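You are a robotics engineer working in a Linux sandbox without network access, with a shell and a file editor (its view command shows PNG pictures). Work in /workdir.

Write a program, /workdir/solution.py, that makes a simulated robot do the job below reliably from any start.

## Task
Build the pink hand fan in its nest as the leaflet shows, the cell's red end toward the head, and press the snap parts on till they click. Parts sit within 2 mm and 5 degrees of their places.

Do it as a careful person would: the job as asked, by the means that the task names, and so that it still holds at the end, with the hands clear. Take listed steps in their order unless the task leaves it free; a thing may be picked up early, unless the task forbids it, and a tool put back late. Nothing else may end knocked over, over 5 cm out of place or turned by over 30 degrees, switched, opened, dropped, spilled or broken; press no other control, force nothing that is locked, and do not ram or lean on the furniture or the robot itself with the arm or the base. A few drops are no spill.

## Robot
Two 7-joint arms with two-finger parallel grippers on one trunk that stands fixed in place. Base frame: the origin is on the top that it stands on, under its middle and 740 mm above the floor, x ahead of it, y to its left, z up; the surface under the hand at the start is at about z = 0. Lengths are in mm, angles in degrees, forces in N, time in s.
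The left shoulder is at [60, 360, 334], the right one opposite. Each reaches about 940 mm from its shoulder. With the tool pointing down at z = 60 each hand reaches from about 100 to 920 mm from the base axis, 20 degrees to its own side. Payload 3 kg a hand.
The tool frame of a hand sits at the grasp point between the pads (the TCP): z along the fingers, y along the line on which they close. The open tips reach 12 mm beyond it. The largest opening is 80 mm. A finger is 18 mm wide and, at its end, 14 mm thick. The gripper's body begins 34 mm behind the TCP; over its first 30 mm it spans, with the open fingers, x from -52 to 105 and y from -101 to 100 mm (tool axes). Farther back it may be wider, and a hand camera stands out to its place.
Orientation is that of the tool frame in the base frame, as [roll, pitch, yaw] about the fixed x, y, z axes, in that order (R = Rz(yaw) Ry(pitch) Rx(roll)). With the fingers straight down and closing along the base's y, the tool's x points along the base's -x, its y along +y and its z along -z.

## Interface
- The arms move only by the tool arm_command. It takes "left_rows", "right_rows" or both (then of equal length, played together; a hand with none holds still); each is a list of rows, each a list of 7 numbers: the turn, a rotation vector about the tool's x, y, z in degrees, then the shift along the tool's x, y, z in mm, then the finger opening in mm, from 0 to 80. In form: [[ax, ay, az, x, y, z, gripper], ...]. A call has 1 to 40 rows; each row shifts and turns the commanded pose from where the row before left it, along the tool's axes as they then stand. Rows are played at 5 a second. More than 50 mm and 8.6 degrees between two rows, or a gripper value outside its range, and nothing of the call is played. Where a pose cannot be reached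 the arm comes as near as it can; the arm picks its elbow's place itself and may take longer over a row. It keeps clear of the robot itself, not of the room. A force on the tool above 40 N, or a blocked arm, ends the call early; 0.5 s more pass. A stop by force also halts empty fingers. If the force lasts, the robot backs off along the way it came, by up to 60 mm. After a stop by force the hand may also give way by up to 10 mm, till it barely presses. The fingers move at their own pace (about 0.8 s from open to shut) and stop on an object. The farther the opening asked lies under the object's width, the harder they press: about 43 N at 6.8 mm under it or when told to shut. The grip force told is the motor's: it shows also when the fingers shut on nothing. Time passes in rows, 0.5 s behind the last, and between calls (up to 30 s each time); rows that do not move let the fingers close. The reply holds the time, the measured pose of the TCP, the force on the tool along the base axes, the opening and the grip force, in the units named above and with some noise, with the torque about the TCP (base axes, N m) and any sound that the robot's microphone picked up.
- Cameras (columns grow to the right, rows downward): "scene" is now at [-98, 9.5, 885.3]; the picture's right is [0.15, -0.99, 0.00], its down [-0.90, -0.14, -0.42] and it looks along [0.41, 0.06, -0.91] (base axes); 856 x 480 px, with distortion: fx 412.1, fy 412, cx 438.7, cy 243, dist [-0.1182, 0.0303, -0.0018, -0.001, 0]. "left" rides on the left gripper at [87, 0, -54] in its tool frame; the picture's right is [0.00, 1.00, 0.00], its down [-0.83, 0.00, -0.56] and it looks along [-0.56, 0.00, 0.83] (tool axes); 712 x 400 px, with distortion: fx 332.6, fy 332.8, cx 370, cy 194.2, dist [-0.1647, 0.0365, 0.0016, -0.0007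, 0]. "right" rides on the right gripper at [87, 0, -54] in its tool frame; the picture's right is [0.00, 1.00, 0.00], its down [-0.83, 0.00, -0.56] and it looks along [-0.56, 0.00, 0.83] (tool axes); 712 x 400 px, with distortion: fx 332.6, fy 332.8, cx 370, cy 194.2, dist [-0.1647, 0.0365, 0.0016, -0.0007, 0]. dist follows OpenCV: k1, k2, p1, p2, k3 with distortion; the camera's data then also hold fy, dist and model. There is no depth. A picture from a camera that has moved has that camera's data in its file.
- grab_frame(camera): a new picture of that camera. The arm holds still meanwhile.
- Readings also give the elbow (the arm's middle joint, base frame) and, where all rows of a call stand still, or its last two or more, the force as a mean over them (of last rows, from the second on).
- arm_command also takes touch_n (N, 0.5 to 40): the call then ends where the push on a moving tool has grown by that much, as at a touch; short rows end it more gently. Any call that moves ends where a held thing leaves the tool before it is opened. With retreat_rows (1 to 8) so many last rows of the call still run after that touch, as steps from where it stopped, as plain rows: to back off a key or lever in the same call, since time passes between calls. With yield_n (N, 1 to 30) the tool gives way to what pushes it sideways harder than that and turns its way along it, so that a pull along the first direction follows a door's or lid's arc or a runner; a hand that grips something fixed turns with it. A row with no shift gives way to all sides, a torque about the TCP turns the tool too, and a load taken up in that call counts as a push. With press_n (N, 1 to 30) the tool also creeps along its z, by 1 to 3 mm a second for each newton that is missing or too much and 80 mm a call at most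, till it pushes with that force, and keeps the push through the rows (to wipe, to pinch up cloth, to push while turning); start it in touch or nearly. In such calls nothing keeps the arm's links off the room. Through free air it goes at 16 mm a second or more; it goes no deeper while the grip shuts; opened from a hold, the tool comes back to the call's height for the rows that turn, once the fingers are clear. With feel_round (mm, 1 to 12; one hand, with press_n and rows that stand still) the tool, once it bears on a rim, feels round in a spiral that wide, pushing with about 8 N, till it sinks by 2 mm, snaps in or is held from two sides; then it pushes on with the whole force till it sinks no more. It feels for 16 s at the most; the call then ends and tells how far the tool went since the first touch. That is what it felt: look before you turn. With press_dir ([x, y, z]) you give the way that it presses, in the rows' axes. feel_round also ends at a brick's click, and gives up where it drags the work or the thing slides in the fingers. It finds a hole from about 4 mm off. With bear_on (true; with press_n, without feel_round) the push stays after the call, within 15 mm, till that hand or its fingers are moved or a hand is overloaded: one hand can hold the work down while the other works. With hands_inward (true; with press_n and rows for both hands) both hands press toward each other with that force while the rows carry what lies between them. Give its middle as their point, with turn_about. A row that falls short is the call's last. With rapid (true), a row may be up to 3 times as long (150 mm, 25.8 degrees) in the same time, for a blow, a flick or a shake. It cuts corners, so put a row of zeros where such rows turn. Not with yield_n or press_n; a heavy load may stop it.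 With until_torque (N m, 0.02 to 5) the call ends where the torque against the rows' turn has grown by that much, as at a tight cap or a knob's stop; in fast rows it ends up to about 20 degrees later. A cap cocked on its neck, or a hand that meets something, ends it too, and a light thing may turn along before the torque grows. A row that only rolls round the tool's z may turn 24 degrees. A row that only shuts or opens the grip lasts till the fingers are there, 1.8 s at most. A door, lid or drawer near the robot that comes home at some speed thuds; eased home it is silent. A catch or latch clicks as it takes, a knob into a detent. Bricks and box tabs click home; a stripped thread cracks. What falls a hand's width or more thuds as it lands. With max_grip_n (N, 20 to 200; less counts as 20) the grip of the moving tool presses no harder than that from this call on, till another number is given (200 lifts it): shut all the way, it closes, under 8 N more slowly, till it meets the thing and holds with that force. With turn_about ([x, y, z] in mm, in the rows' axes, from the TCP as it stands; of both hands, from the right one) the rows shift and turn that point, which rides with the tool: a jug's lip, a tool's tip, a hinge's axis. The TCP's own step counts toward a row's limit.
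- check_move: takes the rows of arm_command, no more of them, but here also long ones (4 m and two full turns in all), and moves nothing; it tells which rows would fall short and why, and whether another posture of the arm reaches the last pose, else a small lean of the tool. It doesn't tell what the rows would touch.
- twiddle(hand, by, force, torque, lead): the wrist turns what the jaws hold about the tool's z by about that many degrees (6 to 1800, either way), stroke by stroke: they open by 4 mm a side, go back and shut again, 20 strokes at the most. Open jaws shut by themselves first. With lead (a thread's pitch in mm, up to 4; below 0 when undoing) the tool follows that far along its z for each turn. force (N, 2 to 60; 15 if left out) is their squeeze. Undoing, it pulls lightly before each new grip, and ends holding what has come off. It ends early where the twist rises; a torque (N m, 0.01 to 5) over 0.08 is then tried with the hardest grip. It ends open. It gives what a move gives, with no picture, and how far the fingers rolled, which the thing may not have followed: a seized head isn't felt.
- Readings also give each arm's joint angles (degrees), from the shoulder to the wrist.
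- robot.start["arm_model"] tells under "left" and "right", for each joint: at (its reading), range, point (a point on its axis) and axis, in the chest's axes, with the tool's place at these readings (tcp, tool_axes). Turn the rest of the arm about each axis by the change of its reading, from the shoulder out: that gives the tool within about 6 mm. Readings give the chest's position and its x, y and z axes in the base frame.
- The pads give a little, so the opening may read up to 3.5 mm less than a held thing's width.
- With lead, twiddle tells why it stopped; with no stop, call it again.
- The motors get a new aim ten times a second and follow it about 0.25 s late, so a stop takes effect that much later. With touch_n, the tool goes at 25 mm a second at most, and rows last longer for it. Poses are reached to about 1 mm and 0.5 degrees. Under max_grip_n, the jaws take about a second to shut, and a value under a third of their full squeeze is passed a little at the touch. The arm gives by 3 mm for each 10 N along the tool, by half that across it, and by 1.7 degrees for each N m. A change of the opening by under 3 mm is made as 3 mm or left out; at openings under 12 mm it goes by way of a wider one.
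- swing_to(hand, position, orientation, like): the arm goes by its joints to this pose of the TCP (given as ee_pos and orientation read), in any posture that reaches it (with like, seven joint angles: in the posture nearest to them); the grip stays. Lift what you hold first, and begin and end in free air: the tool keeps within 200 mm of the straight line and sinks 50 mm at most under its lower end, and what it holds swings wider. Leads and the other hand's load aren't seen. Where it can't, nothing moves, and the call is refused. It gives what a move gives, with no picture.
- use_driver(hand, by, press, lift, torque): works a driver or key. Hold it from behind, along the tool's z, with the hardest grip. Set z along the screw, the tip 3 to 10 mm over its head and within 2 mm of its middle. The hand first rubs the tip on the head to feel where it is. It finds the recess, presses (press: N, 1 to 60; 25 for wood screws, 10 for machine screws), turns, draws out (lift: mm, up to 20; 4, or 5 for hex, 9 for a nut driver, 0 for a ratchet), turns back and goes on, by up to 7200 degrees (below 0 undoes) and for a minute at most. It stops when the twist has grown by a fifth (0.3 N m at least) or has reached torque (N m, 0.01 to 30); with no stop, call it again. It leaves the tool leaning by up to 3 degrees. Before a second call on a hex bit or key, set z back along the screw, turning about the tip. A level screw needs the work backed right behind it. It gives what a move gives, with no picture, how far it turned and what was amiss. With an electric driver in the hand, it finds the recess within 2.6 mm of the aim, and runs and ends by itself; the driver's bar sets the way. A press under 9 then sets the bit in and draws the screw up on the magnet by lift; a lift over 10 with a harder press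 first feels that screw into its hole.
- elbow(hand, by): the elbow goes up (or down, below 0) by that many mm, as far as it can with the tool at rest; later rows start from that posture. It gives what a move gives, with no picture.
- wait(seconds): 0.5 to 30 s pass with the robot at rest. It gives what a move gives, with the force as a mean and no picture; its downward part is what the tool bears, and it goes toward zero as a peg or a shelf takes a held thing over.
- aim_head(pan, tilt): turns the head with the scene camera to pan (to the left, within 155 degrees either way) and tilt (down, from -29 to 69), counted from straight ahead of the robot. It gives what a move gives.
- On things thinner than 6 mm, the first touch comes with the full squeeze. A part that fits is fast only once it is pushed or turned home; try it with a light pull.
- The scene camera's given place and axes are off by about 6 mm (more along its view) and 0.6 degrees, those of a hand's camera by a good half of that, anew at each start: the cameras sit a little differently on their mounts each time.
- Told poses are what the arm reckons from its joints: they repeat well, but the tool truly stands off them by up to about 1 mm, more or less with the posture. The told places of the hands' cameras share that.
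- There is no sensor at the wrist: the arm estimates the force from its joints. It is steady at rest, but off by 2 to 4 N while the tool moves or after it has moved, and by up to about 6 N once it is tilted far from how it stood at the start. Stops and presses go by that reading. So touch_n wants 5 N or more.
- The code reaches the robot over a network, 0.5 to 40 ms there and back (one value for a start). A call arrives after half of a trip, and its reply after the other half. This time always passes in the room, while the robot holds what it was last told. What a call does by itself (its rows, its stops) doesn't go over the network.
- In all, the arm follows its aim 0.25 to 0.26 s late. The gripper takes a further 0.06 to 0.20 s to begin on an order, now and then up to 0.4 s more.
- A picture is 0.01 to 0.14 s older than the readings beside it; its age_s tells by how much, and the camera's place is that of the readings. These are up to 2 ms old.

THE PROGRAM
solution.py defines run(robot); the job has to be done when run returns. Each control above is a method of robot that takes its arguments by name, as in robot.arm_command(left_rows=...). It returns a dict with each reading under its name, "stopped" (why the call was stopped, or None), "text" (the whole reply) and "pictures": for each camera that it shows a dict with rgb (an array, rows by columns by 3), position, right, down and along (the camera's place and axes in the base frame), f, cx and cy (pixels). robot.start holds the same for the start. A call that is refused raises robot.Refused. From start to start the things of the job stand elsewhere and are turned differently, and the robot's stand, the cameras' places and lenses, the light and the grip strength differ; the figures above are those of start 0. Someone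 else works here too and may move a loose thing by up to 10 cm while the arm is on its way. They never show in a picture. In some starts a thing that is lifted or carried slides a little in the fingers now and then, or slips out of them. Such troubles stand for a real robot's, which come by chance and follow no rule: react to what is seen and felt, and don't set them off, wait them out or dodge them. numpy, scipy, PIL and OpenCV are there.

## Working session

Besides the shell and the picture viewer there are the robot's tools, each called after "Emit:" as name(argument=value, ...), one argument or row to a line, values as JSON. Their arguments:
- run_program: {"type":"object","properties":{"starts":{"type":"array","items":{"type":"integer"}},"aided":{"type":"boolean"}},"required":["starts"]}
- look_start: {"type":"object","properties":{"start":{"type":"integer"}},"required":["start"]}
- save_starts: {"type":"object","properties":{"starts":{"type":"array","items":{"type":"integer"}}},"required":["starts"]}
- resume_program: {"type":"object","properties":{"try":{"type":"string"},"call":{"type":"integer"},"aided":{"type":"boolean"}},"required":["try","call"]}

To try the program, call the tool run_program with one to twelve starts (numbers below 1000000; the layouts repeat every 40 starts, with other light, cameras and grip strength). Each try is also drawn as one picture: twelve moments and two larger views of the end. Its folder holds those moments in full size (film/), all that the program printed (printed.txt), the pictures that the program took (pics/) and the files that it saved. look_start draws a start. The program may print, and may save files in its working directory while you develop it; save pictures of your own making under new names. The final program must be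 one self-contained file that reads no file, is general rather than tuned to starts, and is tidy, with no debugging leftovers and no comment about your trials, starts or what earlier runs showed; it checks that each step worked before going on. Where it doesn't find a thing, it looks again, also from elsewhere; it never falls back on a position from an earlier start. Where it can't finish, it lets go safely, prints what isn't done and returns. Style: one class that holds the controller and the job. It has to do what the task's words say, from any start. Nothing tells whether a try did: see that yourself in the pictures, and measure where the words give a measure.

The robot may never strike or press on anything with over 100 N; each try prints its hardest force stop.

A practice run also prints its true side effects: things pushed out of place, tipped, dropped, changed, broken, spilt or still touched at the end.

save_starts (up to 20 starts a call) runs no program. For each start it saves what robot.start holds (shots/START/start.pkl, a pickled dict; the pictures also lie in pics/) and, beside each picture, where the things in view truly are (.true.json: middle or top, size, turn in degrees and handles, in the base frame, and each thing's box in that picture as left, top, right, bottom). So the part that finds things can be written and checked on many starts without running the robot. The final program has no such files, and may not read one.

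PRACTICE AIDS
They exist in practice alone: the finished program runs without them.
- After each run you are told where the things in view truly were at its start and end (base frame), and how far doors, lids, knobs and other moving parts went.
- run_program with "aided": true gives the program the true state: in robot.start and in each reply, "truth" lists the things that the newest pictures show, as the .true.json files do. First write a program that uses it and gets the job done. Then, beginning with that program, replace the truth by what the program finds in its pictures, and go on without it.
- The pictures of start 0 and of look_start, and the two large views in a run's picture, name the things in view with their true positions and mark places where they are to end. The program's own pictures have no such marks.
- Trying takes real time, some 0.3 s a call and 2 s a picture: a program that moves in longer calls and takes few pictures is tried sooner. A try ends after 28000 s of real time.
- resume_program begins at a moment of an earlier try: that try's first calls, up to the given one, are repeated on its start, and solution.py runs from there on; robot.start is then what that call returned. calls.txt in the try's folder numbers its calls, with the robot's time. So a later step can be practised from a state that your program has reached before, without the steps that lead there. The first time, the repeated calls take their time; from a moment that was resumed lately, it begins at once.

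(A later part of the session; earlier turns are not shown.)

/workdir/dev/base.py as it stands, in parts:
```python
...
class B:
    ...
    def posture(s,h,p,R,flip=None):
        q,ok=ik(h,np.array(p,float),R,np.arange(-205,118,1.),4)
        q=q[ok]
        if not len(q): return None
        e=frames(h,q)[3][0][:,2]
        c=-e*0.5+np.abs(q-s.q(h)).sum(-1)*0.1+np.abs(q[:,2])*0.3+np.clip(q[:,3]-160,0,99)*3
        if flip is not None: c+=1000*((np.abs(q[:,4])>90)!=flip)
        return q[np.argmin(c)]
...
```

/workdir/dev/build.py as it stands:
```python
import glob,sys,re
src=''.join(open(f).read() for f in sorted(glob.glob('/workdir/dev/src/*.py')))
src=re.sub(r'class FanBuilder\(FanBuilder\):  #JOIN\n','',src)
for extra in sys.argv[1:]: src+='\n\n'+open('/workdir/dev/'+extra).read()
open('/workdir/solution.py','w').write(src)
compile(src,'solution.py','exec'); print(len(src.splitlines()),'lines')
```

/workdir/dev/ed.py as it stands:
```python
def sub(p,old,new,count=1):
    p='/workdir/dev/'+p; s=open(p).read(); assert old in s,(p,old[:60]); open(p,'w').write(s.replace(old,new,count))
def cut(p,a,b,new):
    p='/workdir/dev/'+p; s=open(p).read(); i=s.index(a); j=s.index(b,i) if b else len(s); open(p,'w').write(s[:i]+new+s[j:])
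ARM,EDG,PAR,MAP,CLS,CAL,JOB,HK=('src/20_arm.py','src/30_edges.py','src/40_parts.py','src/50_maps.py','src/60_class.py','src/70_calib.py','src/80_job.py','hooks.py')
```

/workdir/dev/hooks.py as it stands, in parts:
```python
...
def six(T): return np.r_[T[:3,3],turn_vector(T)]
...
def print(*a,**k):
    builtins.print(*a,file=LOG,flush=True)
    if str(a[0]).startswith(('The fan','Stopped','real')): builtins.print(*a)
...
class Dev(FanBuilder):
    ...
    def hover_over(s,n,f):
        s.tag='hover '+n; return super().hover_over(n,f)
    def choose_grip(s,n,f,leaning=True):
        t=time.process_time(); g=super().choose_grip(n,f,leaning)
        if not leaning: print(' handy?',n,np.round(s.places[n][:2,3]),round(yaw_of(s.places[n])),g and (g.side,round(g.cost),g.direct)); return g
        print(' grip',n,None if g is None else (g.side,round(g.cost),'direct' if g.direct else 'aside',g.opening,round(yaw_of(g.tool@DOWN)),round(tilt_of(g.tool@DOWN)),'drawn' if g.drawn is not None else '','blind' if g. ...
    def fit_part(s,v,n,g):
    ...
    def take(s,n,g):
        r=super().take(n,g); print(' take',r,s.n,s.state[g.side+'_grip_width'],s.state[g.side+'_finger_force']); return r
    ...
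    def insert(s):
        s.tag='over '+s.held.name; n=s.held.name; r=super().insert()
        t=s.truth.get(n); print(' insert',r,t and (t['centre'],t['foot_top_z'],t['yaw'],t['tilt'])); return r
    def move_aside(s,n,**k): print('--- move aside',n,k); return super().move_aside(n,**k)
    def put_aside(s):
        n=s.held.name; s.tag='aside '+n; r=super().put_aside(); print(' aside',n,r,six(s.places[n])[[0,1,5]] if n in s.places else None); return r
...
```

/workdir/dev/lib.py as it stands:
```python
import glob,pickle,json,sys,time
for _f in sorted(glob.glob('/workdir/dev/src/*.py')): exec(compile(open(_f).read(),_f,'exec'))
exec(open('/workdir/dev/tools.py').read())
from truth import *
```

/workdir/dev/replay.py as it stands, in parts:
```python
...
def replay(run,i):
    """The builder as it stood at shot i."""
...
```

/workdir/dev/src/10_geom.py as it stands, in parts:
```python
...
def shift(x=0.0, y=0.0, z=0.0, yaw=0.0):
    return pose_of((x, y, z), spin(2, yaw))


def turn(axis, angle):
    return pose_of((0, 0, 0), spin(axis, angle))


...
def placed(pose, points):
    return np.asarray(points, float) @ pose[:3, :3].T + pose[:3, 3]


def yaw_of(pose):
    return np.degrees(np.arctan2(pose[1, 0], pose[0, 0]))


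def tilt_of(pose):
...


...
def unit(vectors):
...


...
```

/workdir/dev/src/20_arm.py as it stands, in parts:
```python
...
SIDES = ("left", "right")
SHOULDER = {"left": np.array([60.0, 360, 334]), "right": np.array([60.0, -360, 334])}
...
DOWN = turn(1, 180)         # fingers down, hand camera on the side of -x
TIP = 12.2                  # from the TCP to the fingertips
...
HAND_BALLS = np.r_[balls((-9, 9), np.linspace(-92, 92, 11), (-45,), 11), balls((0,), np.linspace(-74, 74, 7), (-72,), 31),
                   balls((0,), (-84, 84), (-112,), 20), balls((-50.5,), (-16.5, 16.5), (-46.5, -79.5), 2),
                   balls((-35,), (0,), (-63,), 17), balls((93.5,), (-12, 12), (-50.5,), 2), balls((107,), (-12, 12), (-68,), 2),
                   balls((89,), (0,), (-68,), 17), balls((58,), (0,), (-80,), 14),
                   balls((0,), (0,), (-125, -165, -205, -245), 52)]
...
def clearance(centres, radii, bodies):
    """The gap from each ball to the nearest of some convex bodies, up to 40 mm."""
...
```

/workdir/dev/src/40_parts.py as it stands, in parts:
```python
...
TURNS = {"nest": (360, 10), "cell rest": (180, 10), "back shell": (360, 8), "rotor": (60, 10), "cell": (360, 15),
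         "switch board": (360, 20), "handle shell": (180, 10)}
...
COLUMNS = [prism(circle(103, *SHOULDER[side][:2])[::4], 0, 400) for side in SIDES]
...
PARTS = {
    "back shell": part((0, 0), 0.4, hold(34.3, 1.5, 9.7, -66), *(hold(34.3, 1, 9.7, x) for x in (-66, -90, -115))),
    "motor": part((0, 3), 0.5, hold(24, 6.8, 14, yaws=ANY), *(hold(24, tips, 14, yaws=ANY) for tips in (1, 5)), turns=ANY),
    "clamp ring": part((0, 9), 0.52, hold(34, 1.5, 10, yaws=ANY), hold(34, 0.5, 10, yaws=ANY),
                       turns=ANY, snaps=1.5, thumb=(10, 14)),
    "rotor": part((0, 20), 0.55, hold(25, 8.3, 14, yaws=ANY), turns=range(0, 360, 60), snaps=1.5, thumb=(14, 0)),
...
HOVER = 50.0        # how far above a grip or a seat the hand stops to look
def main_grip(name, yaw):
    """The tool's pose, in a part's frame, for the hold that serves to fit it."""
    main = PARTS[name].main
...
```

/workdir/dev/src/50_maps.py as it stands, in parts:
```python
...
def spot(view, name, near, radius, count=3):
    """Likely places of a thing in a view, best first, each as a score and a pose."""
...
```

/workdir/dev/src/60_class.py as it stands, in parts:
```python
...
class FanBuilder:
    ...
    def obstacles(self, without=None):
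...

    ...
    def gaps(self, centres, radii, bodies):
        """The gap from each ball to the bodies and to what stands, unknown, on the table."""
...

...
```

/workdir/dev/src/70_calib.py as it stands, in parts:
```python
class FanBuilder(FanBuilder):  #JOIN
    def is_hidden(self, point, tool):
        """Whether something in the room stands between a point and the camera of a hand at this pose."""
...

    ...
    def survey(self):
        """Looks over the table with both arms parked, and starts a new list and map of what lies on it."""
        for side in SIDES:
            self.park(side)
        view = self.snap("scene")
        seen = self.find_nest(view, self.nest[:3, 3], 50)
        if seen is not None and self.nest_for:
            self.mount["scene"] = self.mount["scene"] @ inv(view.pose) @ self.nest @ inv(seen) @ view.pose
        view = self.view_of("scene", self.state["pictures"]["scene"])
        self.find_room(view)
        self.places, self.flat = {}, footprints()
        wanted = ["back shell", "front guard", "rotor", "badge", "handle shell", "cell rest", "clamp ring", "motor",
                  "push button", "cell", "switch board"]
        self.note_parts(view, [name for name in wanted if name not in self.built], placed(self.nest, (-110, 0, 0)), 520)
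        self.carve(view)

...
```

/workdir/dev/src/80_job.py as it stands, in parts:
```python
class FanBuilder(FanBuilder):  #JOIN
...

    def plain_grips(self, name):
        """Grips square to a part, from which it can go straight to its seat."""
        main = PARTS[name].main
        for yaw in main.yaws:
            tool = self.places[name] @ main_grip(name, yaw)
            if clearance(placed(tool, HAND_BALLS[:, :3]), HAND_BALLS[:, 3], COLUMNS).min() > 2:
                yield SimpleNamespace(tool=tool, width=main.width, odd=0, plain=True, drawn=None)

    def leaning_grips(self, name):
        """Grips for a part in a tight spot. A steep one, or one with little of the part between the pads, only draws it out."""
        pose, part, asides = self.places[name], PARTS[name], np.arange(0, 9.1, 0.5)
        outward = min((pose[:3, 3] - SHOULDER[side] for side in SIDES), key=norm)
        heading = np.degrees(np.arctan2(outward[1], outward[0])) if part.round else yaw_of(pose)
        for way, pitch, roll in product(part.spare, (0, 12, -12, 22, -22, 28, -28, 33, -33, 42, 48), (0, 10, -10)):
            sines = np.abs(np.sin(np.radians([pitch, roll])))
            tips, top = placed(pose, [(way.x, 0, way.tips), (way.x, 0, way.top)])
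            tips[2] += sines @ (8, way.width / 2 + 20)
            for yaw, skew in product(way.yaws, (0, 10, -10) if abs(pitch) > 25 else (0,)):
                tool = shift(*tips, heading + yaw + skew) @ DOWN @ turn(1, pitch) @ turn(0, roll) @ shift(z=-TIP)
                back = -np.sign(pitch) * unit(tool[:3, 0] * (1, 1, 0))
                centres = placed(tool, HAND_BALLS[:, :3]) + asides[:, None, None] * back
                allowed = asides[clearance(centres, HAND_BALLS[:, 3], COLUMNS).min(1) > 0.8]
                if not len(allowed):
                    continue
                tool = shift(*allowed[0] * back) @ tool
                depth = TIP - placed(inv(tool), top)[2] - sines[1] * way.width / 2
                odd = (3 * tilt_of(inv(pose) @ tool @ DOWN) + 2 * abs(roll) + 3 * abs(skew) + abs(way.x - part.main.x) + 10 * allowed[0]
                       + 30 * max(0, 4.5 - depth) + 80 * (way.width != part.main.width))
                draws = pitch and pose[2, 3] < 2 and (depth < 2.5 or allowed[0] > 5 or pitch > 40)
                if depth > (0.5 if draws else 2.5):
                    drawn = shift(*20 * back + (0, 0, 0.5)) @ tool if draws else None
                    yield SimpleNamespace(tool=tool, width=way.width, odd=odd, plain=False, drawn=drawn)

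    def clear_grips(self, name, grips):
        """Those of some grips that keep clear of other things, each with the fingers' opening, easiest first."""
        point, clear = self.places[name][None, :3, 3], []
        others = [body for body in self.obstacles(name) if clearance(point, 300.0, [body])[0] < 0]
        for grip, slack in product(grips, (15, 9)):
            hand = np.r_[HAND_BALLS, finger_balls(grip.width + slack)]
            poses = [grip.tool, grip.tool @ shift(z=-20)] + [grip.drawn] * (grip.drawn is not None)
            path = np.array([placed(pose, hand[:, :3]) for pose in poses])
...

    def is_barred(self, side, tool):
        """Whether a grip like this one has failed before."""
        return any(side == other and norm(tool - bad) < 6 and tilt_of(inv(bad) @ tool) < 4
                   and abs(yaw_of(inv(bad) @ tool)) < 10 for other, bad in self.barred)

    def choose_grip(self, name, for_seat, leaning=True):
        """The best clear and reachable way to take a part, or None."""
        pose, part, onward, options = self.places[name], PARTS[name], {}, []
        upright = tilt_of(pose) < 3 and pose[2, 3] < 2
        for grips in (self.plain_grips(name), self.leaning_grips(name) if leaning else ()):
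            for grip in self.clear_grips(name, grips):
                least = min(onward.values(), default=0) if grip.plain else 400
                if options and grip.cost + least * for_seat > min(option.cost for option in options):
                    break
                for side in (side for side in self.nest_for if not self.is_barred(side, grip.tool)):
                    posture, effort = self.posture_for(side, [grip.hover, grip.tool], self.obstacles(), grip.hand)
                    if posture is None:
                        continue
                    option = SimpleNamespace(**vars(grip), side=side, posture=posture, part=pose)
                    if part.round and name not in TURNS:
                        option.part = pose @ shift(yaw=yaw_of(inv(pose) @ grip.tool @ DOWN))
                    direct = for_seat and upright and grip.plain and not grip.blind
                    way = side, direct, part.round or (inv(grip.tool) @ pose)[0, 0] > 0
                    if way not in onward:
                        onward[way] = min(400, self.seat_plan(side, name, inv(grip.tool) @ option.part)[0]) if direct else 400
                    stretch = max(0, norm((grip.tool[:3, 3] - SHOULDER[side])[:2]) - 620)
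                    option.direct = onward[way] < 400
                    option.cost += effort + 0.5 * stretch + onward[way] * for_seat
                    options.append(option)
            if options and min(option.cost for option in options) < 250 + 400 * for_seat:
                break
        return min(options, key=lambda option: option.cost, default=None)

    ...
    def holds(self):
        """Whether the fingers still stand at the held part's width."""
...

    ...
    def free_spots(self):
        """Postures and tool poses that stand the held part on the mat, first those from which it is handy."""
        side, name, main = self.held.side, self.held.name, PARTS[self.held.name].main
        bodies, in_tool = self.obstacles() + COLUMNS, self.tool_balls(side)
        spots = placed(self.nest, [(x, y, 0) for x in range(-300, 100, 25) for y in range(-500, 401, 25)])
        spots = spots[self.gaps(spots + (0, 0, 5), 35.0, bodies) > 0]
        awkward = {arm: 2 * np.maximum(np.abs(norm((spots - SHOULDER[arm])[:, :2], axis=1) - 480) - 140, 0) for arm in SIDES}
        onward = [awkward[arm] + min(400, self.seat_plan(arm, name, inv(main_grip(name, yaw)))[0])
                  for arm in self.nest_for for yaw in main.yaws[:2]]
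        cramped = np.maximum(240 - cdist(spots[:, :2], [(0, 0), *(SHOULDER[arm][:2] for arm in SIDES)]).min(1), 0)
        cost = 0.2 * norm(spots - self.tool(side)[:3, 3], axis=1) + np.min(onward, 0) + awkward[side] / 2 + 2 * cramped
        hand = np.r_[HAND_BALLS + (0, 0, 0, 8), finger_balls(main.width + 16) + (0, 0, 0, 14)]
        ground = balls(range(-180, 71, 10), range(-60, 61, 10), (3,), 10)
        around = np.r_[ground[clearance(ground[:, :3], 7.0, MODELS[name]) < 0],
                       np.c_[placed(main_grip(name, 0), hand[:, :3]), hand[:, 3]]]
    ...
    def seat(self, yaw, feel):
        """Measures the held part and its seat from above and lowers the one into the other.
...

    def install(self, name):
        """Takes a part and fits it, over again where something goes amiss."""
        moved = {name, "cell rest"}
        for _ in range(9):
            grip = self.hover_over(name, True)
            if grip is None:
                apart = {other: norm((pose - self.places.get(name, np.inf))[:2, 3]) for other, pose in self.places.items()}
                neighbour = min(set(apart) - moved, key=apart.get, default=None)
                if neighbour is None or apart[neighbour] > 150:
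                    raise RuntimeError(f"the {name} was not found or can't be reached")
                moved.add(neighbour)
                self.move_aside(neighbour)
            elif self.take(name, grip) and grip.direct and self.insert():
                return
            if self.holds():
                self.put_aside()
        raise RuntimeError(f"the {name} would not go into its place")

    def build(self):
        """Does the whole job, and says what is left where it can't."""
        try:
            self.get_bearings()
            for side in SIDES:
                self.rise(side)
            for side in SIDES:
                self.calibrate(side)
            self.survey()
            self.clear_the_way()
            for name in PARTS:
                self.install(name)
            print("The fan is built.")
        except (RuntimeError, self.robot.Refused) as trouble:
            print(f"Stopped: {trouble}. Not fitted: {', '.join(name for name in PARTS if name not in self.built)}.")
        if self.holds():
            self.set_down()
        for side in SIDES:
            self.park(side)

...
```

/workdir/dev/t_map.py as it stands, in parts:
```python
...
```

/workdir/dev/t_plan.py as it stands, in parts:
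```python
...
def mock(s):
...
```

View /workdir/pics/a.png

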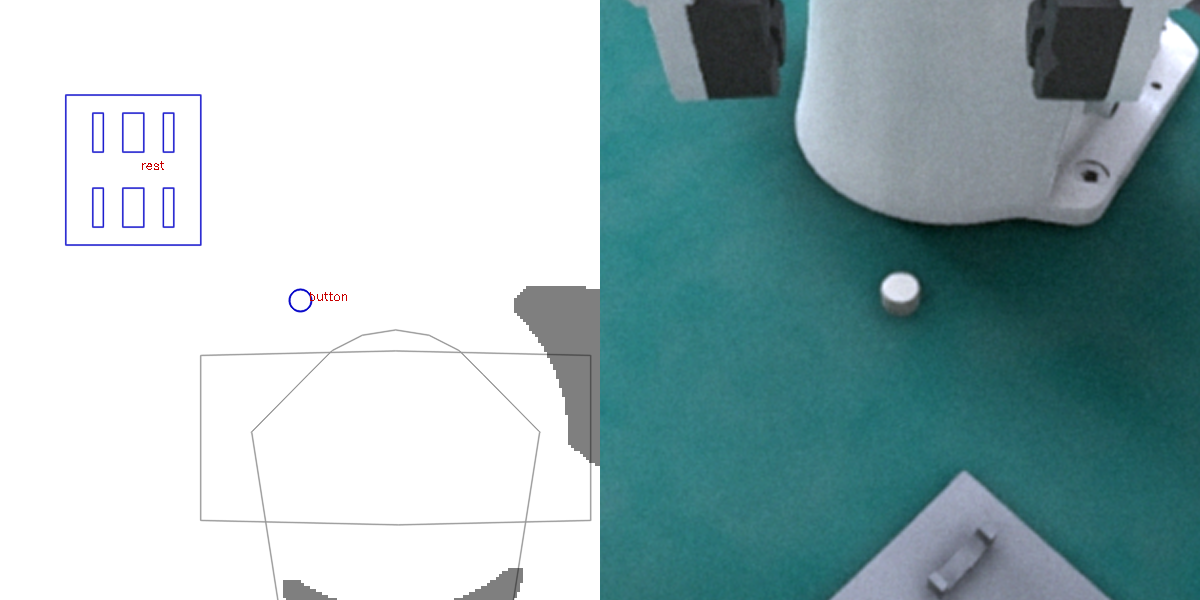

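```bash
cd /workdir/dev; python - <<'E'
from ed import *
cut(JOB,'    def plain_grips','    def is_barred','''    def plain_grips(self, name):
        """Grips square to a part, from which it can go straight to its seat."""
        main = PARTS[name].main
        for yaw in main.yaws:
            tool = self.places[name] @ main_grip(name, yaw)
            if clearance(placed(tool, HAND_BALLS[:, :3]), HAND_BALLS[:, 3], COLUMNS).min() > 2:
                yield SimpleNamespace(tool=tool, width=main.width, odd=0, plain=True, sweep=0, drawn=None)

    def leaning_grips(self, name):
        """Grips for a part in a tight spot.

        In some the hand stands to one side, wide open, and a finger sweeps the part to its middle.
        A steep grip, or one with little of the part between the pads, only draws it out.
        """
        pose, part, asides = self.places[name], PARTS[name], np.arange(0, 9.1, 0.5)
        outward = min((pose[:3, 3] - SHOULDER[side] for side in SIDES), key=norm)
        heading = np.degrees(np.arctan2(outward[1], outward[0])) if part.round else yaw_of(pose)
        styles = [(0, 0), (10, 0), (-10, 0)] + [(0, 1), (0, -1)] * (part.round and pose[2, 3] < 2)
        for way, pitch, (roll, sweep) in product(part.spare, (0, 12, -12, 22, -22, 28, -28, 33, -33, 42, 48), styles):
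            sines, sweep = np.abs(np.sin(np.radians([pitch, roll]))), sweep * (32 - way.width / 2)
            tips, top = placed(pose, [(way.x, 0, way.tips), (way.x, 0, way.top)])
            tips[2] += sines @ (8, way.width / 2 + 20)
            for yaw, skew in product(way.yaws, (0, 10, -10) if abs(pitch) > 25 else (0,)):
                tool = shift(*tips, heading + yaw + skew) @ DOWN @ turn(1, pitch) @ turn(0, roll) @ shift(0, sweep, -TIP)
                back = -np.sign(pitch) * unit(tool[:3, 0] * (1, 1, 0))
                centres = placed(tool, HAND_BALLS[:, :3]) + asides[:, None, None] * back
                allowed = asides[clearance(centres, HAND_BALLS[:, 3], COLUMNS).min(1) > 0.8]
                if not len(allowed):
                    continue
                tool = shift(*allowed[0] * back) @ tool
                depth = TIP - placed(inv(tool), top)[2] - sines[1] * way.width / 2
                odd = (3 * tilt_of(inv(pose) @ tool @ DOWN) + 2 * abs(roll) + 3 * abs(skew) + abs(way.x - part.main.x)
                       + 10 * allowed[0] + 30 * max(0, 4.5 - depth) + 80 * (way.width != part.main.width) + 70 * bool(sweep))
                draws = pitch and pose[2, 3] < 2 and (depth < 2.5 or allowed[0] > 5 or pitch > 40)
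                if depth > (0.5 if draws else 2.5):
                    drawn = shift(*20 * back + (0, 0, 0.5)) @ tool if draws else None
                    yield SimpleNamespace(tool=tool, width=way.width, odd=odd, plain=False, sweep=sweep, drawn=drawn)

    def clear_grips(self, name, grips):
        """Those of some grips that keep clear of other things, each with the fingers' opening, easiest first."""
        point, clear = self.places[name][None, :3, 3], []
        others = [body for body in self.obstacles(name) if clearance(point, 300.0, [body])[0] < 0]
        for grip, slack in product(grips, (15, 9)):
            opening = grip.width + slack + 2 * abs(grip.sweep)
            hand = np.concatenate([HAND_BALLS, *map(finger_balls, {opening, grip.width + slack})])
            poses = [grip.tool, grip.tool @ shift(z=-20)] + [grip.drawn] * (grip.drawn is not None)
            path = np.array([placed(pose, hand[:, :3]) for pose in poses])
            gap = np.minimum(self.gaps(path, hand[:, 3], others), path[..., 2] - hand[:, 3] + 10 * (hand[:, 2] > -20))
            gap = (gap - 2 * (hand[:, 2] < -20)).min()
            if gap > 1:
                hover = grip.tool @ shift(z=-HOVER)
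                blind = self.is_hidden(placed(grip.tool, (0, -grip.sweep, 0)), hover)
                cost = grip.odd + 10 * max(0, 8 - gap) + 2 * (15 - slack) + 100 * blind
                clear.append(SimpleNamespace(**vars(grip), opening=opening, hover=hover, hand=hand, blind=blind, cost=cost))
        return sorted(clear, key=lambda grip: grip.cost)

''')
sub(JOB,'''                    option = SimpleNamespace(**vars(grip), side=side, posture=posture, part=pose)
                    if part.round and name not in TURNS:
                        option.part = pose @ shift(yaw=yaw_of(inv(pose) @ grip.tool @ DOWN))
''','''                    option = SimpleNamespace(**vars(grip), side=side, posture=posture)
                    option.part = shift(*grip.sweep * grip.tool[:3, 1]) @ pose
                    if part.round and name not in TURNS:
                        option.part = option.part @ shift(yaw=yaw_of(inv(pose) @ grip.tool @ DOWN))
''')
sub(HK,"'blind' if g.blind else '',","'blind' if g.blind else '',g.sweep or '',")
E
cat > t.py <<'E'
from replay import *
def rep(b,n):
    t=time.time(); g=b.choose_grip(n,True)
    print(n,round(time.time()-t,1),g and (g.side,round(g.cost),g.direct,g.blind,g.drawn is not None,'sweep',g.sweep,'yaw',round(yaw_of(g.tool@DOWN)),'tilt',round(tilt_of(g.tool@DOWN)),placed(inv(g.tool),placed(g.part,(0,0,4))).round(1),g.opening,g.posture.round()))
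    for g in b.clear_grips(n,b.leaning_grips(n))[:4]: print('   ',round(g.cost),round(g.odd),g.blind,g.drawn is not None,g.sweep,six(g.tool@DOWN),g.opening)
b,S=replay('026_start140',-1); rep(b,'push button')
b=mock(30); b.places['motor']=shift(80,-14); del b.places['back shell']; b.built=['back shell']; rep(b,'motor')
E
python t.py
```

```text
Traceback (most recent call last):
  File "/workdir/dev/t.py", line 6, in <module>
    b,S=replay('026_start140',-1); rep(b,'push button')
                                   ~~~^^^^^^^^^^^^^^^^^
  File "/workdir/dev/t.py", line 3, in rep
    t=time.time(); g=b.choose_grip(n,True)
                     ~~~~~~~~~~~~~^^^^^^^^
  File "/workdir/dev/src/80_job.py", line 79, in choose_grip
    for grip in self.clear_grips(name, grips):
                ~~~~~~~~~~~~~~~~^^^^^^^^^^^^^
  File "/workdir/dev/src/80_job.py", line 55, in clear_grips
    for grip, slack in product(grips, (15, 9)):
                       ~~~~~~~^^^^^^^^^^^^^^^^
  File "/workdir/dev/src/80_job.py", line 30, in leaning_grips
    styles = [(0, 0), (10, 0), (-10, 0)] + [(0, 1), (0, -1)] * (part.round and pose[2, 3] < 2)
                                           ~~~~~~~~~~~~~~~~~~^~~~~~~~~~~~~~~~~~~~~~~~~~~~~~~~~
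TypeError: can't multiply sequence by non-int of type 'numpy.bool'
```

```bash
cd /workdir/dev; python - <<'E'
from ed import *
sub(JOB,'[(0, 1), (0, -1)] * (part.round and pose[2, 3] < 2)','[(0, 1), (0, -1)] * bool(part.round and pose[2, 3] < 2)')
E
python t.py
```

```text
push button 1.5 ('left', 781, False, np.False_, False, 'sweep', -24.5, 'yaw', -175, 'tilt', 33, array([ 0.4,  0. , 12.8]), 79.0, array([  72.,   44.,    0.,   97.,   40.,   55., -131.]))
    282 225 False False -24.5 [ 156.26 -271.55   14.89  -49.84   -2.05 -168.25] 79.0
    282 225 False False -24.5 [ 156.26 -271.55   14.89  -49.84   -2.05 -168.25] 79.0
    294 225 False False -24.5 [ 156.26 -271.55   14.89  -49.84   -2.05 -168.25] 73.0
    294 225 False False -24.5 [ 156.26 -271.55   14.89  -49.84   -2.05 -168.25] 73.0
motor 10.5 ('left', 730, False, np.False_, True, 'sweep', 0.0, 'yaw', -53, 'tilt', 48, array([-5.2, -0. , 16.8]), 39.0, array([ 76.,  33.,   0., 119.,  17.,  74.,  11.]))
    280 218 False True 0.0 [ 88.82 -16.09  19.11   5.57  47.78 -12.52] 39.0
    280 218 False True 0.0 [ 89.   -12.94  19.11  -2.8   47.94   6.3 ] 39.0
    280 218 False True 0.0 [ 85.42 -21.27  19.11  22.29  44.41 -50.06] 39.0
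    280 218 False True 0.0 [ 87.58 -18.98  19.11  13.94  46.61 -31.32] 39.0
```

```bash
cd /workdir/dev; python - <<'E'
from ed import *
sub(JOB,'''        spots = spots[self.gaps(spots + (0, 0, 5), 35.0, bodies) > 0]
''','''        elsewhere = norm((spots - self.tool(side)[:3, 3])[:, :2], axis=1) > 75
        spots = spots[elsewhere & (self.gaps(spots + (0, 0, 5), 35.0, bodies) > 0)]
''')
cut(JOB,'    def install(self, name):','    def build(self):','''    def culprits(self, name):
        """The loose parts that may be in the way of one that can't be reached, or lie on one that can't be found."""
        others = [other for other in PARTS if other in self.places and other != name]
        if name not in self.places:
            return [other for other in others if PARTS[other].rides]
        apart = {other: norm((self.places[other] - self.places[name])[:2, 3]) for other in others}
        return sorted((other for other in others if apart[other] < 150), key=apart.get)

    def install(self, name):
        """Takes a part and fits it, over again where something goes amiss."""
        moved = set()
        for _ in range(9):
            grip = self.hover_over(name, True)
            if grip is None:
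                other = next((other for other in self.culprits(name) if other not in moved), None)
                if other is None:
                    raise RuntimeError(f"the {name} " + ("can't be reached" if name in self.places else "was not found"))
                moved.add(other)
                self.move_aside(other)
            elif self.take(name, grip) and grip.direct and self.insert():
                return
            if self.holds():
                self.put_aside()
        raise RuntimeError(f"the {name} would not go into its place")

''')
E
cd ..; python dev/build.py hooks.py; cd dev; (python t_plan.py 30 6 4 10 13 17 > /tmp/p1 &  python t_plan.py 21 28 32 39 27 20 > /tmp/p2; wait); cat /tmp/p1 /tmp/p2
```

```text
1642 lines
30 lr  6
6 lr button:lA569,t28 10
4 lr ring:lA545,t22 cell:lA527,t10 board:rA511,t12 handle:rA555,t10 22
10 lr rotor:lA550,t12 badge:rA575,t22 handle:rA560,t16 26
13 lr [cell up:l70] [board up:r88] guard:l258,t0 7
17 lr [cell up:r60] badge:lA626,t28 board:rA474,t0 handle:l291,t0 button:rA488,t12 20
21 lr back:l445,t0 ring:rA552,t28 cell:lA587,t42D board:lA689,t22 handle:l450,t0 27
28 lr [board up:r86] ring:rA516,t22 cell:lA719,t33 handle:rA501,t12 15
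32 lr ring:lA743,t28 guard:l255,t0 badge:lA495,t12 cell:l322,t0 handle:rA519,t0 28
39 lr badge:lA570,t12 board:lA492,t0 handle:rA585,t16 26
27 l [cell up:l184] back:l312,t0 ring:lA507,t12 board:l455,t0 button:l442,t0 11
20 lr motor:lA490,t12 board:rA445,t0 handle:rA530,t12 button:lA781,t33 24
```

Emit:
run_program(
  starts=[180,174,152,124,141,148,130,133,147,121,125,129],
  aided=true,
)

```text
start 180: the program ran to its end; ended at 582 s after 441 calls; force stops 0; side effects: none; picture: runs/027_start180/film.png
truly, at the start (base frame, mm): fan back shell middle [319.0, 152.0, 10.0], turned -94.0 degrees; small fan motor middle [118.0, -174.0, 13.0], turned -112.0 degrees; switch board middle [345.0, -116.0, 10.0], turned 83.0 degrees; motor clamp ring middle [380.0, -180.0, 5.0], turned 97.0 degrees; six-bladed rotor middle [335.0, -390.0, 7.0], turned 110.0 degrees; front guard middle [380.0, 350.0, 16.0], turned -14.0 degrees; guard badge middle [519.0, -299.0, 5.0], turned 118.0 degrees; rechargeable cell middle [385.0, -249.0, 9.0], turned -27.0 degrees; handle shell middle [189.0, 291.0, 9.0], turned 180.0 degrees; push button middle [152.0, -297.0, 5.0], turned -110.0 degrees; hand fan leaflet middle [577.0, -20.0, 133.0], turned -90.0 degrees; unfinished fan middle [331.0, -513.0, 34.0], turned -93.0 degrees; unfinished fan middle [416.0, -597.0, 34.0], turned -87.0 degrees; cell rest middle [238.0, -185.0, 9.0], turned -90.0 degrees; unfinished fan middle [416.0, -678.0, 34.0], turned -92.0 degrees
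truly, at the end (base frame, mm): fan back shell middle [304.0, -20.0, 20.0], turned -90.0 degrees; six-bladed rotor middle [364.0, -20.0, 37.0], turned -30.0 degrees; front guard middle [364.0, -20.0, 40.0], turned -34.0 degrees; guard badge middle [364.0, -20.0, 53.0], turned 37.0 degrees; handle shell middle [255.0, -20.0, 29.0], turned -90.0 degrees; push button middle [107.0, -278.0, 5.0], turned -109.0 degrees
Stopped: the push button can't be reached. Not fitted: push button.
real 663 cpu 81

start 174: the program ran to its end; ended at 629 s after 506 calls; force stops 0; side effects: none; picture: runs/027_start174/film.png
truly, at the start (base frame, mm): fan back shell middle [373.0, 150.0, 10.0], turned -90.0 degrees; small fan motor middle [164.0, -224.0, 13.0], turned -13.0 degrees; switch board middle [392.0, -140.0, 20.0], turned 140.0 degrees; motor clamp ring middle [389.0, -142.0, 5.0], turned -117.0 degrees; six-bladed rotor middle [540.0, -281.0, 7.0], turned -175.0 degrees; front guard middle [447.0, 413.0, 16.0], turned -136.0 degrees; guard badge middle [307.0, -354.0, 5.0], turned 10.0 degrees; rechargeable cell middle [304.0, -91.0, 12.0], turned -13.0 degrees; handle shell middle [175.0, 218.0, 9.0], turned -121.0 degrees; push button middle [130.0, -93.0, 5.0], turned -148.0 degrees; hand fan leaflet middle [609.0, 53.0, 133.0], turned -87.0 degrees; cell rest middle [292.0, -149.0, 9.0], turned -103.0 degrees; unfinished fan middle [381.0, -463.0, 34.0], turned -93.0 degrees; unfinished fan middle [466.0, -548.0, 34.0], turned -87.0 degrees; unfinished fan middle [291.0, -549.0, 34.0], turned -85.0 degrees
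truly, at the end (base frame, mm): fan back shell middle [354.0, 30.0, 20.0], turned -90.0 degrees; switch board middle [342.0, 30.0, 34.0], turned -90.0 degrees; motor clamp ring middle [414.0, 30.0, 24.0], turned -57.0 degrees; six-bladed rotor middle [414.0, 30.0, 37.0], turned -149.0 degrees; front guard middle [414.0, 30.0, 40.0], turned -137.0 degrees; guard badge middle [414.0, 30.0, 53.0], turned -169.0 degrees; handle shell middle [305.0, 30.0, 29.0], turned -90.0 degrees; push button middle [346.0, 30.0, 43.0], turned -70.0 degrees
The fan is built.
real 674 cpu 81

start 152: the program ran to its end; ended at 878 s after 707 calls; force stops 0; side effects: none; picture: runs/027_start152/film.png
truly, at the start (base frame, mm): fan back shell middle [364.0, 175.0, 10.0], turned -174.0 degrees; small fan motor middle [260.0, 164.0, 13.0], turned -64.0 degrees; switch board middle [323.0, -295.0, 10.0], turned 0.0 degrees; motor clamp ring middle [12.0, -80.0, 5.0], turned -75.0 degrees; six-bladed rotor middle [380.0, -409.0, 7.0], turned 151.0 degrees; front guard middle [372.0, 383.0, 16.0], turned 127.0 degrees; guard badge middle [397.0, -130.0, 5.0], turned -131.0 degrees; rechargeable cell middle [266.0, -370.0, 9.0], turned -106.0 degrees; handle shell middle [232.0, 328.0, 9.0], turned -154.0 degrees; push button middle [245.0, -298.0, 5.0], turned 176.0 degrees; hand fan leaflet middle [550.0, 39.0, 133.0], turned -91.0 degrees; unfinished fan middle [331.0, -513.0, 34.0], turned -93.0 degrees; unfinished fan middle [416.0, -598.0, 34.0], turned -87.0 degrees
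truly, at the end (base frame, mm): fan back shell middle [303.0, -20.0, 20.0], turned -90.0 degrees; switch board middle [291.0, -20.0, 34.0], turned -90.0 degrees; motor clamp ring middle [363.0, -21.0, 24.0], turned -32.0 degrees; six-bladed rotor middle [364.0, -21.0, 37.0], turned -149.0 degrees; front guard middle [363.0, -21.0, 40.0], turned 106.0 degrees; guard badge middle [363.0, -21.0, 53.0], turned -132.0 degrees; handle shell middle [255.0, -20.0, 29.0], turned -90.0 degrees; push button middle [295.0, -20.0, 43.0], turned -165.0 degrees
The fan is built.
real 904 cpu 162

start 124: the program ran to its end; ended at 672 s after 446 calls; force stops 0; side effects: none; picture: runs/027_start124/film.png
truly, at the start (base frame, mm): fan back shell middle [267.0, 193.0, 10.0], turned -97.0 degrees; small fan motor middle [184.0, -254.0, 13.0], turned -90.0 degrees; switch board middle [368.0, -349.0, 16.0], turned -122.0 degrees; motor clamp ring middle [47.0, -85.0, 5.0], turned 50.0 degrees; six-bladed rotor middle [321.0, -243.0, 7.0], turned 18.0 degrees; front guard middle [505.0, 345.0, 16.0], turned -177.0 degrees; guard badge middle [259.0, -343.0, 5.0], turned -112.0 degrees; rechargeable cell middle [343.0, -100.0, 9.0], turned 178.0 degrees; handle shell middle [44.0, 191.0, 9.0], turned -49.0 degrees; hand fan leaflet middle [519.0, 30.0, 133.0], turned -90.0 degrees; unfinished fan middle [366.0, -547.0, 34.0], turned -87.0 degrees; unfinished fan middle [281.0, -463.0, 34.0], turned -93.0 degrees; unfinished fan middle [366.0, -628.0, 34.0], turned -92.0 degrees; unfinished fan middle [191.0, -549.0, 34.0], turned -85.0 degrees; unfinished fan middle [191.0, -622.0, 34.0], turned -94.0 degrees
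truly, at the end (base frame, mm): fan back shell middle [253.0, 30.0, 20.0], turned -90.0 degrees; switch board middle [313.0, -191.0, 10.0], turned -180.0 degrees; motor clamp ring middle [313.0, 30.0, 24.0], turned 82.0 degrees; six-bladed rotor middle [312.0, 30.0, 37.0], turned 31.0 degrees; front guard middle [588.0, 303.0, 16.0], turned -177.0 degrees; guard badge middle [259.0, -343.0, 5.0], turned -112.0 degrees; rechargeable cell middle [213.0, 154.0, 9.0], turned -135.0 degrees; handle shell middle [44.0, 191.0, 9.0], turned -49.0 degrees; push button middle [352.0, -343.0, 5.0], turned -14.0 degrees
Stopped: the front guard was not found. Not fitted: front guard, badge, cell, switch board, handle shell, push button.
real 676 cpu 110

start 141: the program ran to its end; ended at 835 s after 626 calls; force stops 1, the hardest at 48 N; side effects: none; picture: runs/027_start141/film.png
truly, at the start (base frame, mm): fan back shell middle [313.0, 530.0, 10.0], turned -92.0 degrees; small fan motor middle [340.0, 49.0, 13.0], turned 12.0 degrees; switch board middle [280.0, 408.0, 17.0], turned 138.0 degrees; motor clamp ring middle [63.0, 83.0, 5.0], turned 58.0 degrees; six-bladed rotor middle [566.0, 45.0, 7.0], turned 160.0 degrees; front guard middle [449.0, 702.0, 16.0], turned -92.0 degrees; guard badge middle [123.0, 170.0, 5.0], turned -30.0 degrees; push button middle [133.0, 70.0, 5.0], turned -47.0 degrees; hand fan leaflet middle [618.0, 351.0, 133.0], turned -89.0 degrees; cell rest middle [288.0, 165.0, 9.0], turned -90.0 degrees; unfinished fan middle [381.0, -163.0, 34.0], turned -93.0 degrees; unfinished fan middle [466.0, -247.0, 34.0], turned -87.0 degrees
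truly, at the end (base frame, mm): fan back shell middle [353.0, 330.0, 20.0], turned -90.0 degrees; six-bladed rotor middle [413.0, 331.0, 37.0], turned -146.0 degrees; front guard middle [413.0, 330.0, 40.0], turned -132.0 degrees; guard badge middle [413.0, 330.0, 53.0], turned -128.0 degrees; rechargeable cell middle [287.0, 330.0, 24.0], turned -90.0 degrees; handle shell middle [305.0, 330.0, 29.0], turned -90.0 degrees; push button middle [345.0, 331.0, 43.0], turned -127.0 degrees
The fan is built.
real 884 cpu 151

start 148: the program ran to its end; ended at 602 s after 493 calls; force stops 0; side effects: none; picture: runs/027_start148/film.png
truly, at the start (base frame, mm): fan back shell middle [359.0, 306.0, 10.0], turned -175.0 degrees; small fan motor middle [389.0, -145.0, 13.0], turned -129.0 degrees; switch board middle [388.0, 30.0, 20.0], turned -29.0 degrees; motor clamp ring middle [131.0, 18.0, 5.0], turned 164.0 degrees; six-bladed rotor middle [300.0, -313.0, 7.0], turned -87.0 degrees; front guard middle [493.0, 377.0, 16.0], turned 74.0 degrees; guard badge middle [394.0, -82.0, 5.0], turned -180.0 degrees; rechargeable cell middle [109.0, -257.0, 9.0], turned -90.0 degrees; handle shell middle [152.0, 233.0, 9.0], turned 26.0 degrees; push button middle [460.0, -149.0, 5.0], turned -3.0 degrees; hand fan leaflet middle [627.0, 30.0, 133.0], turned -90.0 degrees; unfinished fan middle [381.0, -463.0, 34.0], turned -93.0 degrees; cell rest middle [288.0, -135.0, 9.0], turned -90.0 degrees; unfinished fan middle [466.0, -548.0, 34.0], turned -87.0 degrees
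truly, at the end (base frame, mm): fan back shell middle [354.0, 30.0, 20.0], turned -90.0 degrees; switch board middle [342.0, 30.0, 34.0], turned -90.0 degrees; six-bladed rotor middle [414.0, 30.0, 37.0], turned -91.0 degrees; front guard middle [414.0, 29.0, 40.0], turned 55.0 degrees; guard badge middle [414.0, 29.0, 53.0], turned -100.0 degrees; rechargeable cell middle [288.0, 30.0, 25.0], turned -90.0 degrees; handle shell middle [305.0, 30.0, 29.0], turned -90.0 degrees; push button middle [346.0, 30.0, 43.0], turned 17.0 degrees
The fan is built.
real 692 cpu 84

start 130: the program ran to its end; ended at 1169 s after 766 calls; force stops 0; side effects: none; picture: runs/027_start130/film.png
truly, at the start (base frame, mm): fan back shell middle [307.0, 236.0, 10.0], turned -82.0 degrees; small fan motor middle [357.0, -206.0, 13.0], turned -144.0 degrees; switch board middle [307.0, -262.0, 10.0], turned -88.0 degrees; motor clamp ring middle [392.0, -24.0, 5.0], turned -104.0 degrees; six-bladed rotor middle [42.0, -204.0, 7.0], turned -46.0 degrees; front guard middle [373.0, 409.0, 16.0], turned -30.0 degrees; guard badge middle [113.0, 25.0, 5.0], turned -159.0 degrees; rechargeable cell middle [361.0, -87.0, 9.0], turned -43.0 degrees; handle shell middle [27.0, 206.0, 9.0], turned 10.0 degrees; push button middle [381.0, -279.0, 5.0], turned 60.0 degrees; hand fan leaflet middle [556.0, 70.0, 133.0], turned -88.0 degrees; unfinished fan middle [331.0, -413.0, 34.0], turned -93.0 degrees; unfinished fan middle [416.0, -498.0, 34.0], turned -87.0 degrees; cell rest middle [238.0, -85.0, 9.0], turned -90.0 degrees
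truly, at the end (base frame, mm): fan back shell middle [304.0, 80.0, 20.0], turned -90.0 degrees; switch board middle [292.0, 80.0, 34.0], turned -90.0 degrees; six-bladed rotor middle [364.0, 79.0, 37.0], turned 30.0 degrees; front guard middle [364.0, 79.0, 40.0], turned -50.0 degrees; guard badge middle [364.0, 79.0, 53.0], turned 6.0 degrees; rechargeable cell middle [238.0, 80.0, 24.0], turned -90.0 degrees; handle shell middle [255.0, 80.0, 29.0], turned -90.0 degrees; push button middle [296.0, 80.0, 43.0], turned 120.0 degrees
The fan is built.
real 1106 cpu 238

start 133: the program ran to its end; ended at 568 s after 441 calls; force stops 0; side effects: none; picture: runs/027_start133/film.png
truly, at the start (base frame, mm): fan back shell middle [289.0, 215.0, 10.0], turned -111.0 degrees; small fan motor middle [79.0, -145.0, 13.0], turned 157.0 degrees; switch board middle [331.0, 90.0, 20.0], turned 162.0 degrees; motor clamp ring middle [226.0, -241.0, 5.0], turned 166.0 degrees; six-bladed rotor middle [471.0, -288.0, 7.0], turned -75.0 degrees; front guard middle [266.0, 426.0, 16.0], turned -166.0 degrees; guard badge middle [424.0, -169.0, 5.0], turned -58.0 degrees; rechargeable cell middle [311.0, 11.0, 19.0], turned 10.0 degrees; handle shell middle [531.0, 375.0, 9.0], turned -129.0 degrees; push button middle [186.0, 103.0, 5.0], turned 53.0 degrees; hand fan leaflet middle [608.0, 31.0, 133.0], turned -87.0 degrees; unfinished fan middle [381.0, -463.0, 34.0], turned -93.0 degrees; cell rest middle [288.0, -135.0, 9.0], turned -90.0 degrees
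truly, at the end (base frame, mm): fan back shell middle [354.0, 30.0, 20.0], turned -90.0 degrees; six-bladed rotor middle [414.0, 30.0, 37.0], turned -89.0 degrees; front guard middle [414.0, 30.0, 40.0], turned 34.0 degrees; guard badge middle [414.0, 30.0, 53.0], turned -38.0 degrees; rechargeable cell middle [288.0, 30.0, 25.0], turned -89.0 degrees; handle shell middle [305.0, 30.0, 29.0], turned -90.0 degrees; push button middle [345.0, 30.0, 43.0], turned -27.0 degrees
The fan is built.
real 647 cpu 80

start 147: the program ran to its end; ended at 688 s after 507 calls; force stops 0; side effects: none; picture: runs/027_start147/film.png
truly, at the start (base frame, mm): fan back shell middle [336.0, 606.0, 10.0], turned 82.0 degrees; small fan motor middle [170.0, 468.0, 13.0], turned -98.0 degrees; switch board middle [262.0, 237.0, 14.0], turned 73.0 degrees; motor clamp ring middle [355.0, 16.0, 5.0], turned -71.0 degrees; six-bladed rotor middle [556.0, 118.0, 7.0], turned -12.0 degrees; front guard middle [508.0, 817.0, 16.0], turned 53.0 degrees; guard badge middle [166.0, 140.0, 5.0], turned 108.0 degrees; rechargeable cell middle [339.0, 379.0, 19.0], turned -176.0 degrees; handle shell middle [156.0, 691.0, 9.0], turned -168.0 degrees; push button middle [347.0, 247.0, 5.0], turned -170.0 degrees; unfinished fan middle [381.0, -63.0, 34.0], turned -93.0 degrees; unfinished fan middle [466.0, -147.0, 34.0], turned -87.0 degrees; hand fan leaflet middle [627.0, 430.0, 133.0], turned -90.0 degrees; unfinished fan middle [466.0, -228.0, 34.0], turned -92.0 degrees; unfinished fan middle [291.0, -149.0, 34.0], turned -85.0 degrees
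truly, at the end (base frame, mm): fan back shell middle [353.0, 431.0, 20.0], turned -90.0 degrees; switch board middle [342.0, 431.0, 34.0], turned -90.0 degrees; motor clamp ring middle [413.0, 431.0, 24.0], turned 9.0 degrees; six-bladed rotor middle [413.0, 431.0, 37.0], turned 32.0 degrees; front guard middle [413.0, 431.0, 40.0], turned 14.0 degrees; guard badge middle [413.0, 431.0, 53.0], turned 68.0 degrees; handle shell middle [305.0, 431.0, 29.0], turned -90.0 degrees; push button middle [346.0, 431.0, 43.0], turned 50.0 degrees
The fan is built.
real 737 cpu 100

start 121: the program ran to its end; ended at 807 s after 541 calls; force stops 0; side effects: none; picture: runs/027_start121/film.png
truly, at the start (base frame, mm): fan back shell middle [292.0, 597.0, 10.0], turned 92.0 degrees; small fan motor middle [201.0, 20.0, 13.0], turned 104.0 degrees; switch board middle [189.0, 495.0, 10.0], turned -96.0 degrees; motor clamp ring middle [413.0, 218.0, 5.0], turned 90.0 degrees; six-bladed rotor middle [386.0, 119.0, 7.0], turned -103.0 degrees; front guard middle [422.0, 842.0, 16.0], turned -20.0 degrees; guard badge middle [58.0, 188.0, 5.0], turned -56.0 degrees; rechargeable cell middle [436.0, 282.0, 9.0], turned 45.0 degrees; handle shell middle [156.0, 733.0, 9.0], turned -35.0 degrees; push button middle [160.0, 157.0, 5.0], turned -120.0 degrees; unfinished fan middle [381.0, -63.0, 34.0], turned -93.0 degrees; hand fan leaflet middle [594.0, 402.0, 133.0], turned -89.0 degrees; unfinished fan middle [466.0, -148.0, 34.0], turned -87.0 degrees; cell rest middle [288.0, 265.0, 9.0], turned -90.0 degrees; unfinished fan middle [466.0, -228.0, 34.0], turned -92.0 degrees; unfinished fan middle [291.0, -149.0, 34.0], turned -85.0 degrees
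truly, at the end (base frame, mm): fan back shell middle [353.0, 430.0, 20.0], turned -90.0 degrees; switch board middle [341.0, 429.0, 34.0], turned -91.0 degrees; motor clamp ring middle [413.0, 429.0, 24.0], turned 110.0 degrees; six-bladed rotor middle [413.0, 429.0, 37.0], turned -30.0 degrees; front guard middle [413.0, 429.0, 40.0], turned -81.0 degrees; guard badge middle [413.0, 429.0, 53.0], turned 169.0 degrees; handle shell middle [304.0, 430.0, 29.0], turned -90.0 degrees; push button middle [345.0, 429.0, 43.0], turned -39.0 degrees
The fan is built.
real 827 cpu 151

start 125: the program ran to its end; ended at 617 s after 392 calls; force stops 0; side effects: none; picture: runs/027_start125/film.png
truly, at the start (base frame, mm): fan back shell middle [255.0, 537.0, 10.0], turned -85.0 degrees; small fan motor middle [380.0, 152.0, 13.0], turned 159.0 degrees; switch board middle [346.0, 64.0, 10.0], turned 50.0 degrees; motor clamp ring middle [463.0, 161.0, 5.0], turned -54.0 degrees; six-bladed rotor middle [407.0, -30.0, 7.0], turned -5.0 degrees; front guard middle [377.0, 731.0, 16.0], turned 35.0 degrees; guard badge middle [115.0, 90.0, 5.0], turned -126.0 degrees; rechargeable cell middle [124.0, 6.0, 9.0], turned 99.0 degrees; handle shell middle [472.0, 603.0, 9.0], turned 99.0 degrees; push button middle [423.0, 235.0, 5.0], turned 5.0 degrees; hand fan leaflet middle [627.0, 330.0, 133.0], turned -90.0 degrees; cell rest middle [288.0, 165.0, 9.0], turned -90.0 degrees; unfinished fan middle [381.0, -163.0, 34.0], turned -93.0 degrees; unfinished fan middle [466.0, -248.0, 34.0], turned -87.0 degrees
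truly, at the end (base frame, mm): fan back shell middle [354.0, 330.0, 20.0], turned -90.0 degrees; switch board middle [390.0, 1.0, 10.0], turned 45.0 degrees; motor clamp ring middle [414.0, 330.0, 24.0], turned -36.0 degrees; six-bladed rotor middle [413.0, 330.0, 38.0], turned 30.0 degrees; front guard middle [377.0, 731.0, 16.0], turned 35.0 degrees; guard badge middle [115.0, 90.0, 5.0], turned -126.0 degrees; rechargeable cell middle [237.0, 36.0, 9.0], turned 90.0 degrees; handle shell middle [472.0, 603.0, 9.0], turned 99.0 degrees; push button middle [423.0, 235.0, 5.0], turned 5.0 degrees
Stopped: the rotor was not found. Not fitted: rotor, front guard, badge, cell, switch board, handle shell, push button.
real 642 cpu 100

start 129: the program ran to its end; ended at 512 s after 421 calls; force stops 0; side effects: none; picture: runs/027_start129/film.png
truly, at the start (base frame, mm): fan back shell middle [361.0, 213.0, 10.0], turned -102.0 degrees; small fan motor middle [412.0, -299.0, 13.0], turned 78.0 degrees; switch board middle [217.0, -228.0, 10.0], turned 97.0 degrees; motor clamp ring middle [425.0, -78.0, 5.0], turned 73.0 degrees; six-bladed rotor middle [550.0, -281.0, 7.0], turned 82.0 degrees; front guard middle [466.0, 361.0, 16.0], turned -76.0 degrees; guard badge middle [137.0, -80.0, 5.0], turned 129.0 degrees; rechargeable cell middle [290.0, -384.0, 9.0], turned -91.0 degrees; handle shell middle [260.0, 352.0, 9.0], turned -124.0 degrees; push button middle [191.0, 84.0, 5.0], turned 25.0 degrees; hand fan leaflet middle [627.0, 30.0, 133.0], turned -90.0 degrees; unfinished fan middle [381.0, -463.0, 34.0], turned -93.0 degrees; unfinished fan middle [466.0, -547.0, 34.0], turned -87.0 degrees; cell rest middle [288.0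, -135.0, 9.0], turned -90.0 degrees; unfinished fan middle [466.0, -628.0, 34.0], turned -92.0 degrees; unfinished fan middle [291.0, -549.0, 34.0], turned -85.0 degrees
truly, at the end (base frame, mm): fan back shell middle [354.0, 29.0, 20.0], turned -90.0 degrees; six-bladed rotor middle [414.0, 29.0, 37.0], turned 151.0 degrees; front guard middle [414.0, 29.0, 40.0], turned -76.0 degrees; guard badge middle [414.0, 29.0, 53.0], turned 129.0 degrees; rechargeable cell middle [288.0, 30.0, 24.0], turned -90.0 degrees; handle shell middle [305.0, 30.0, 29.0], turned -90.0 degrees; push button middle [346.0, 30.0, 43.0], turned -15.0 degrees
The fan is built.
real 594 cpu 62
```

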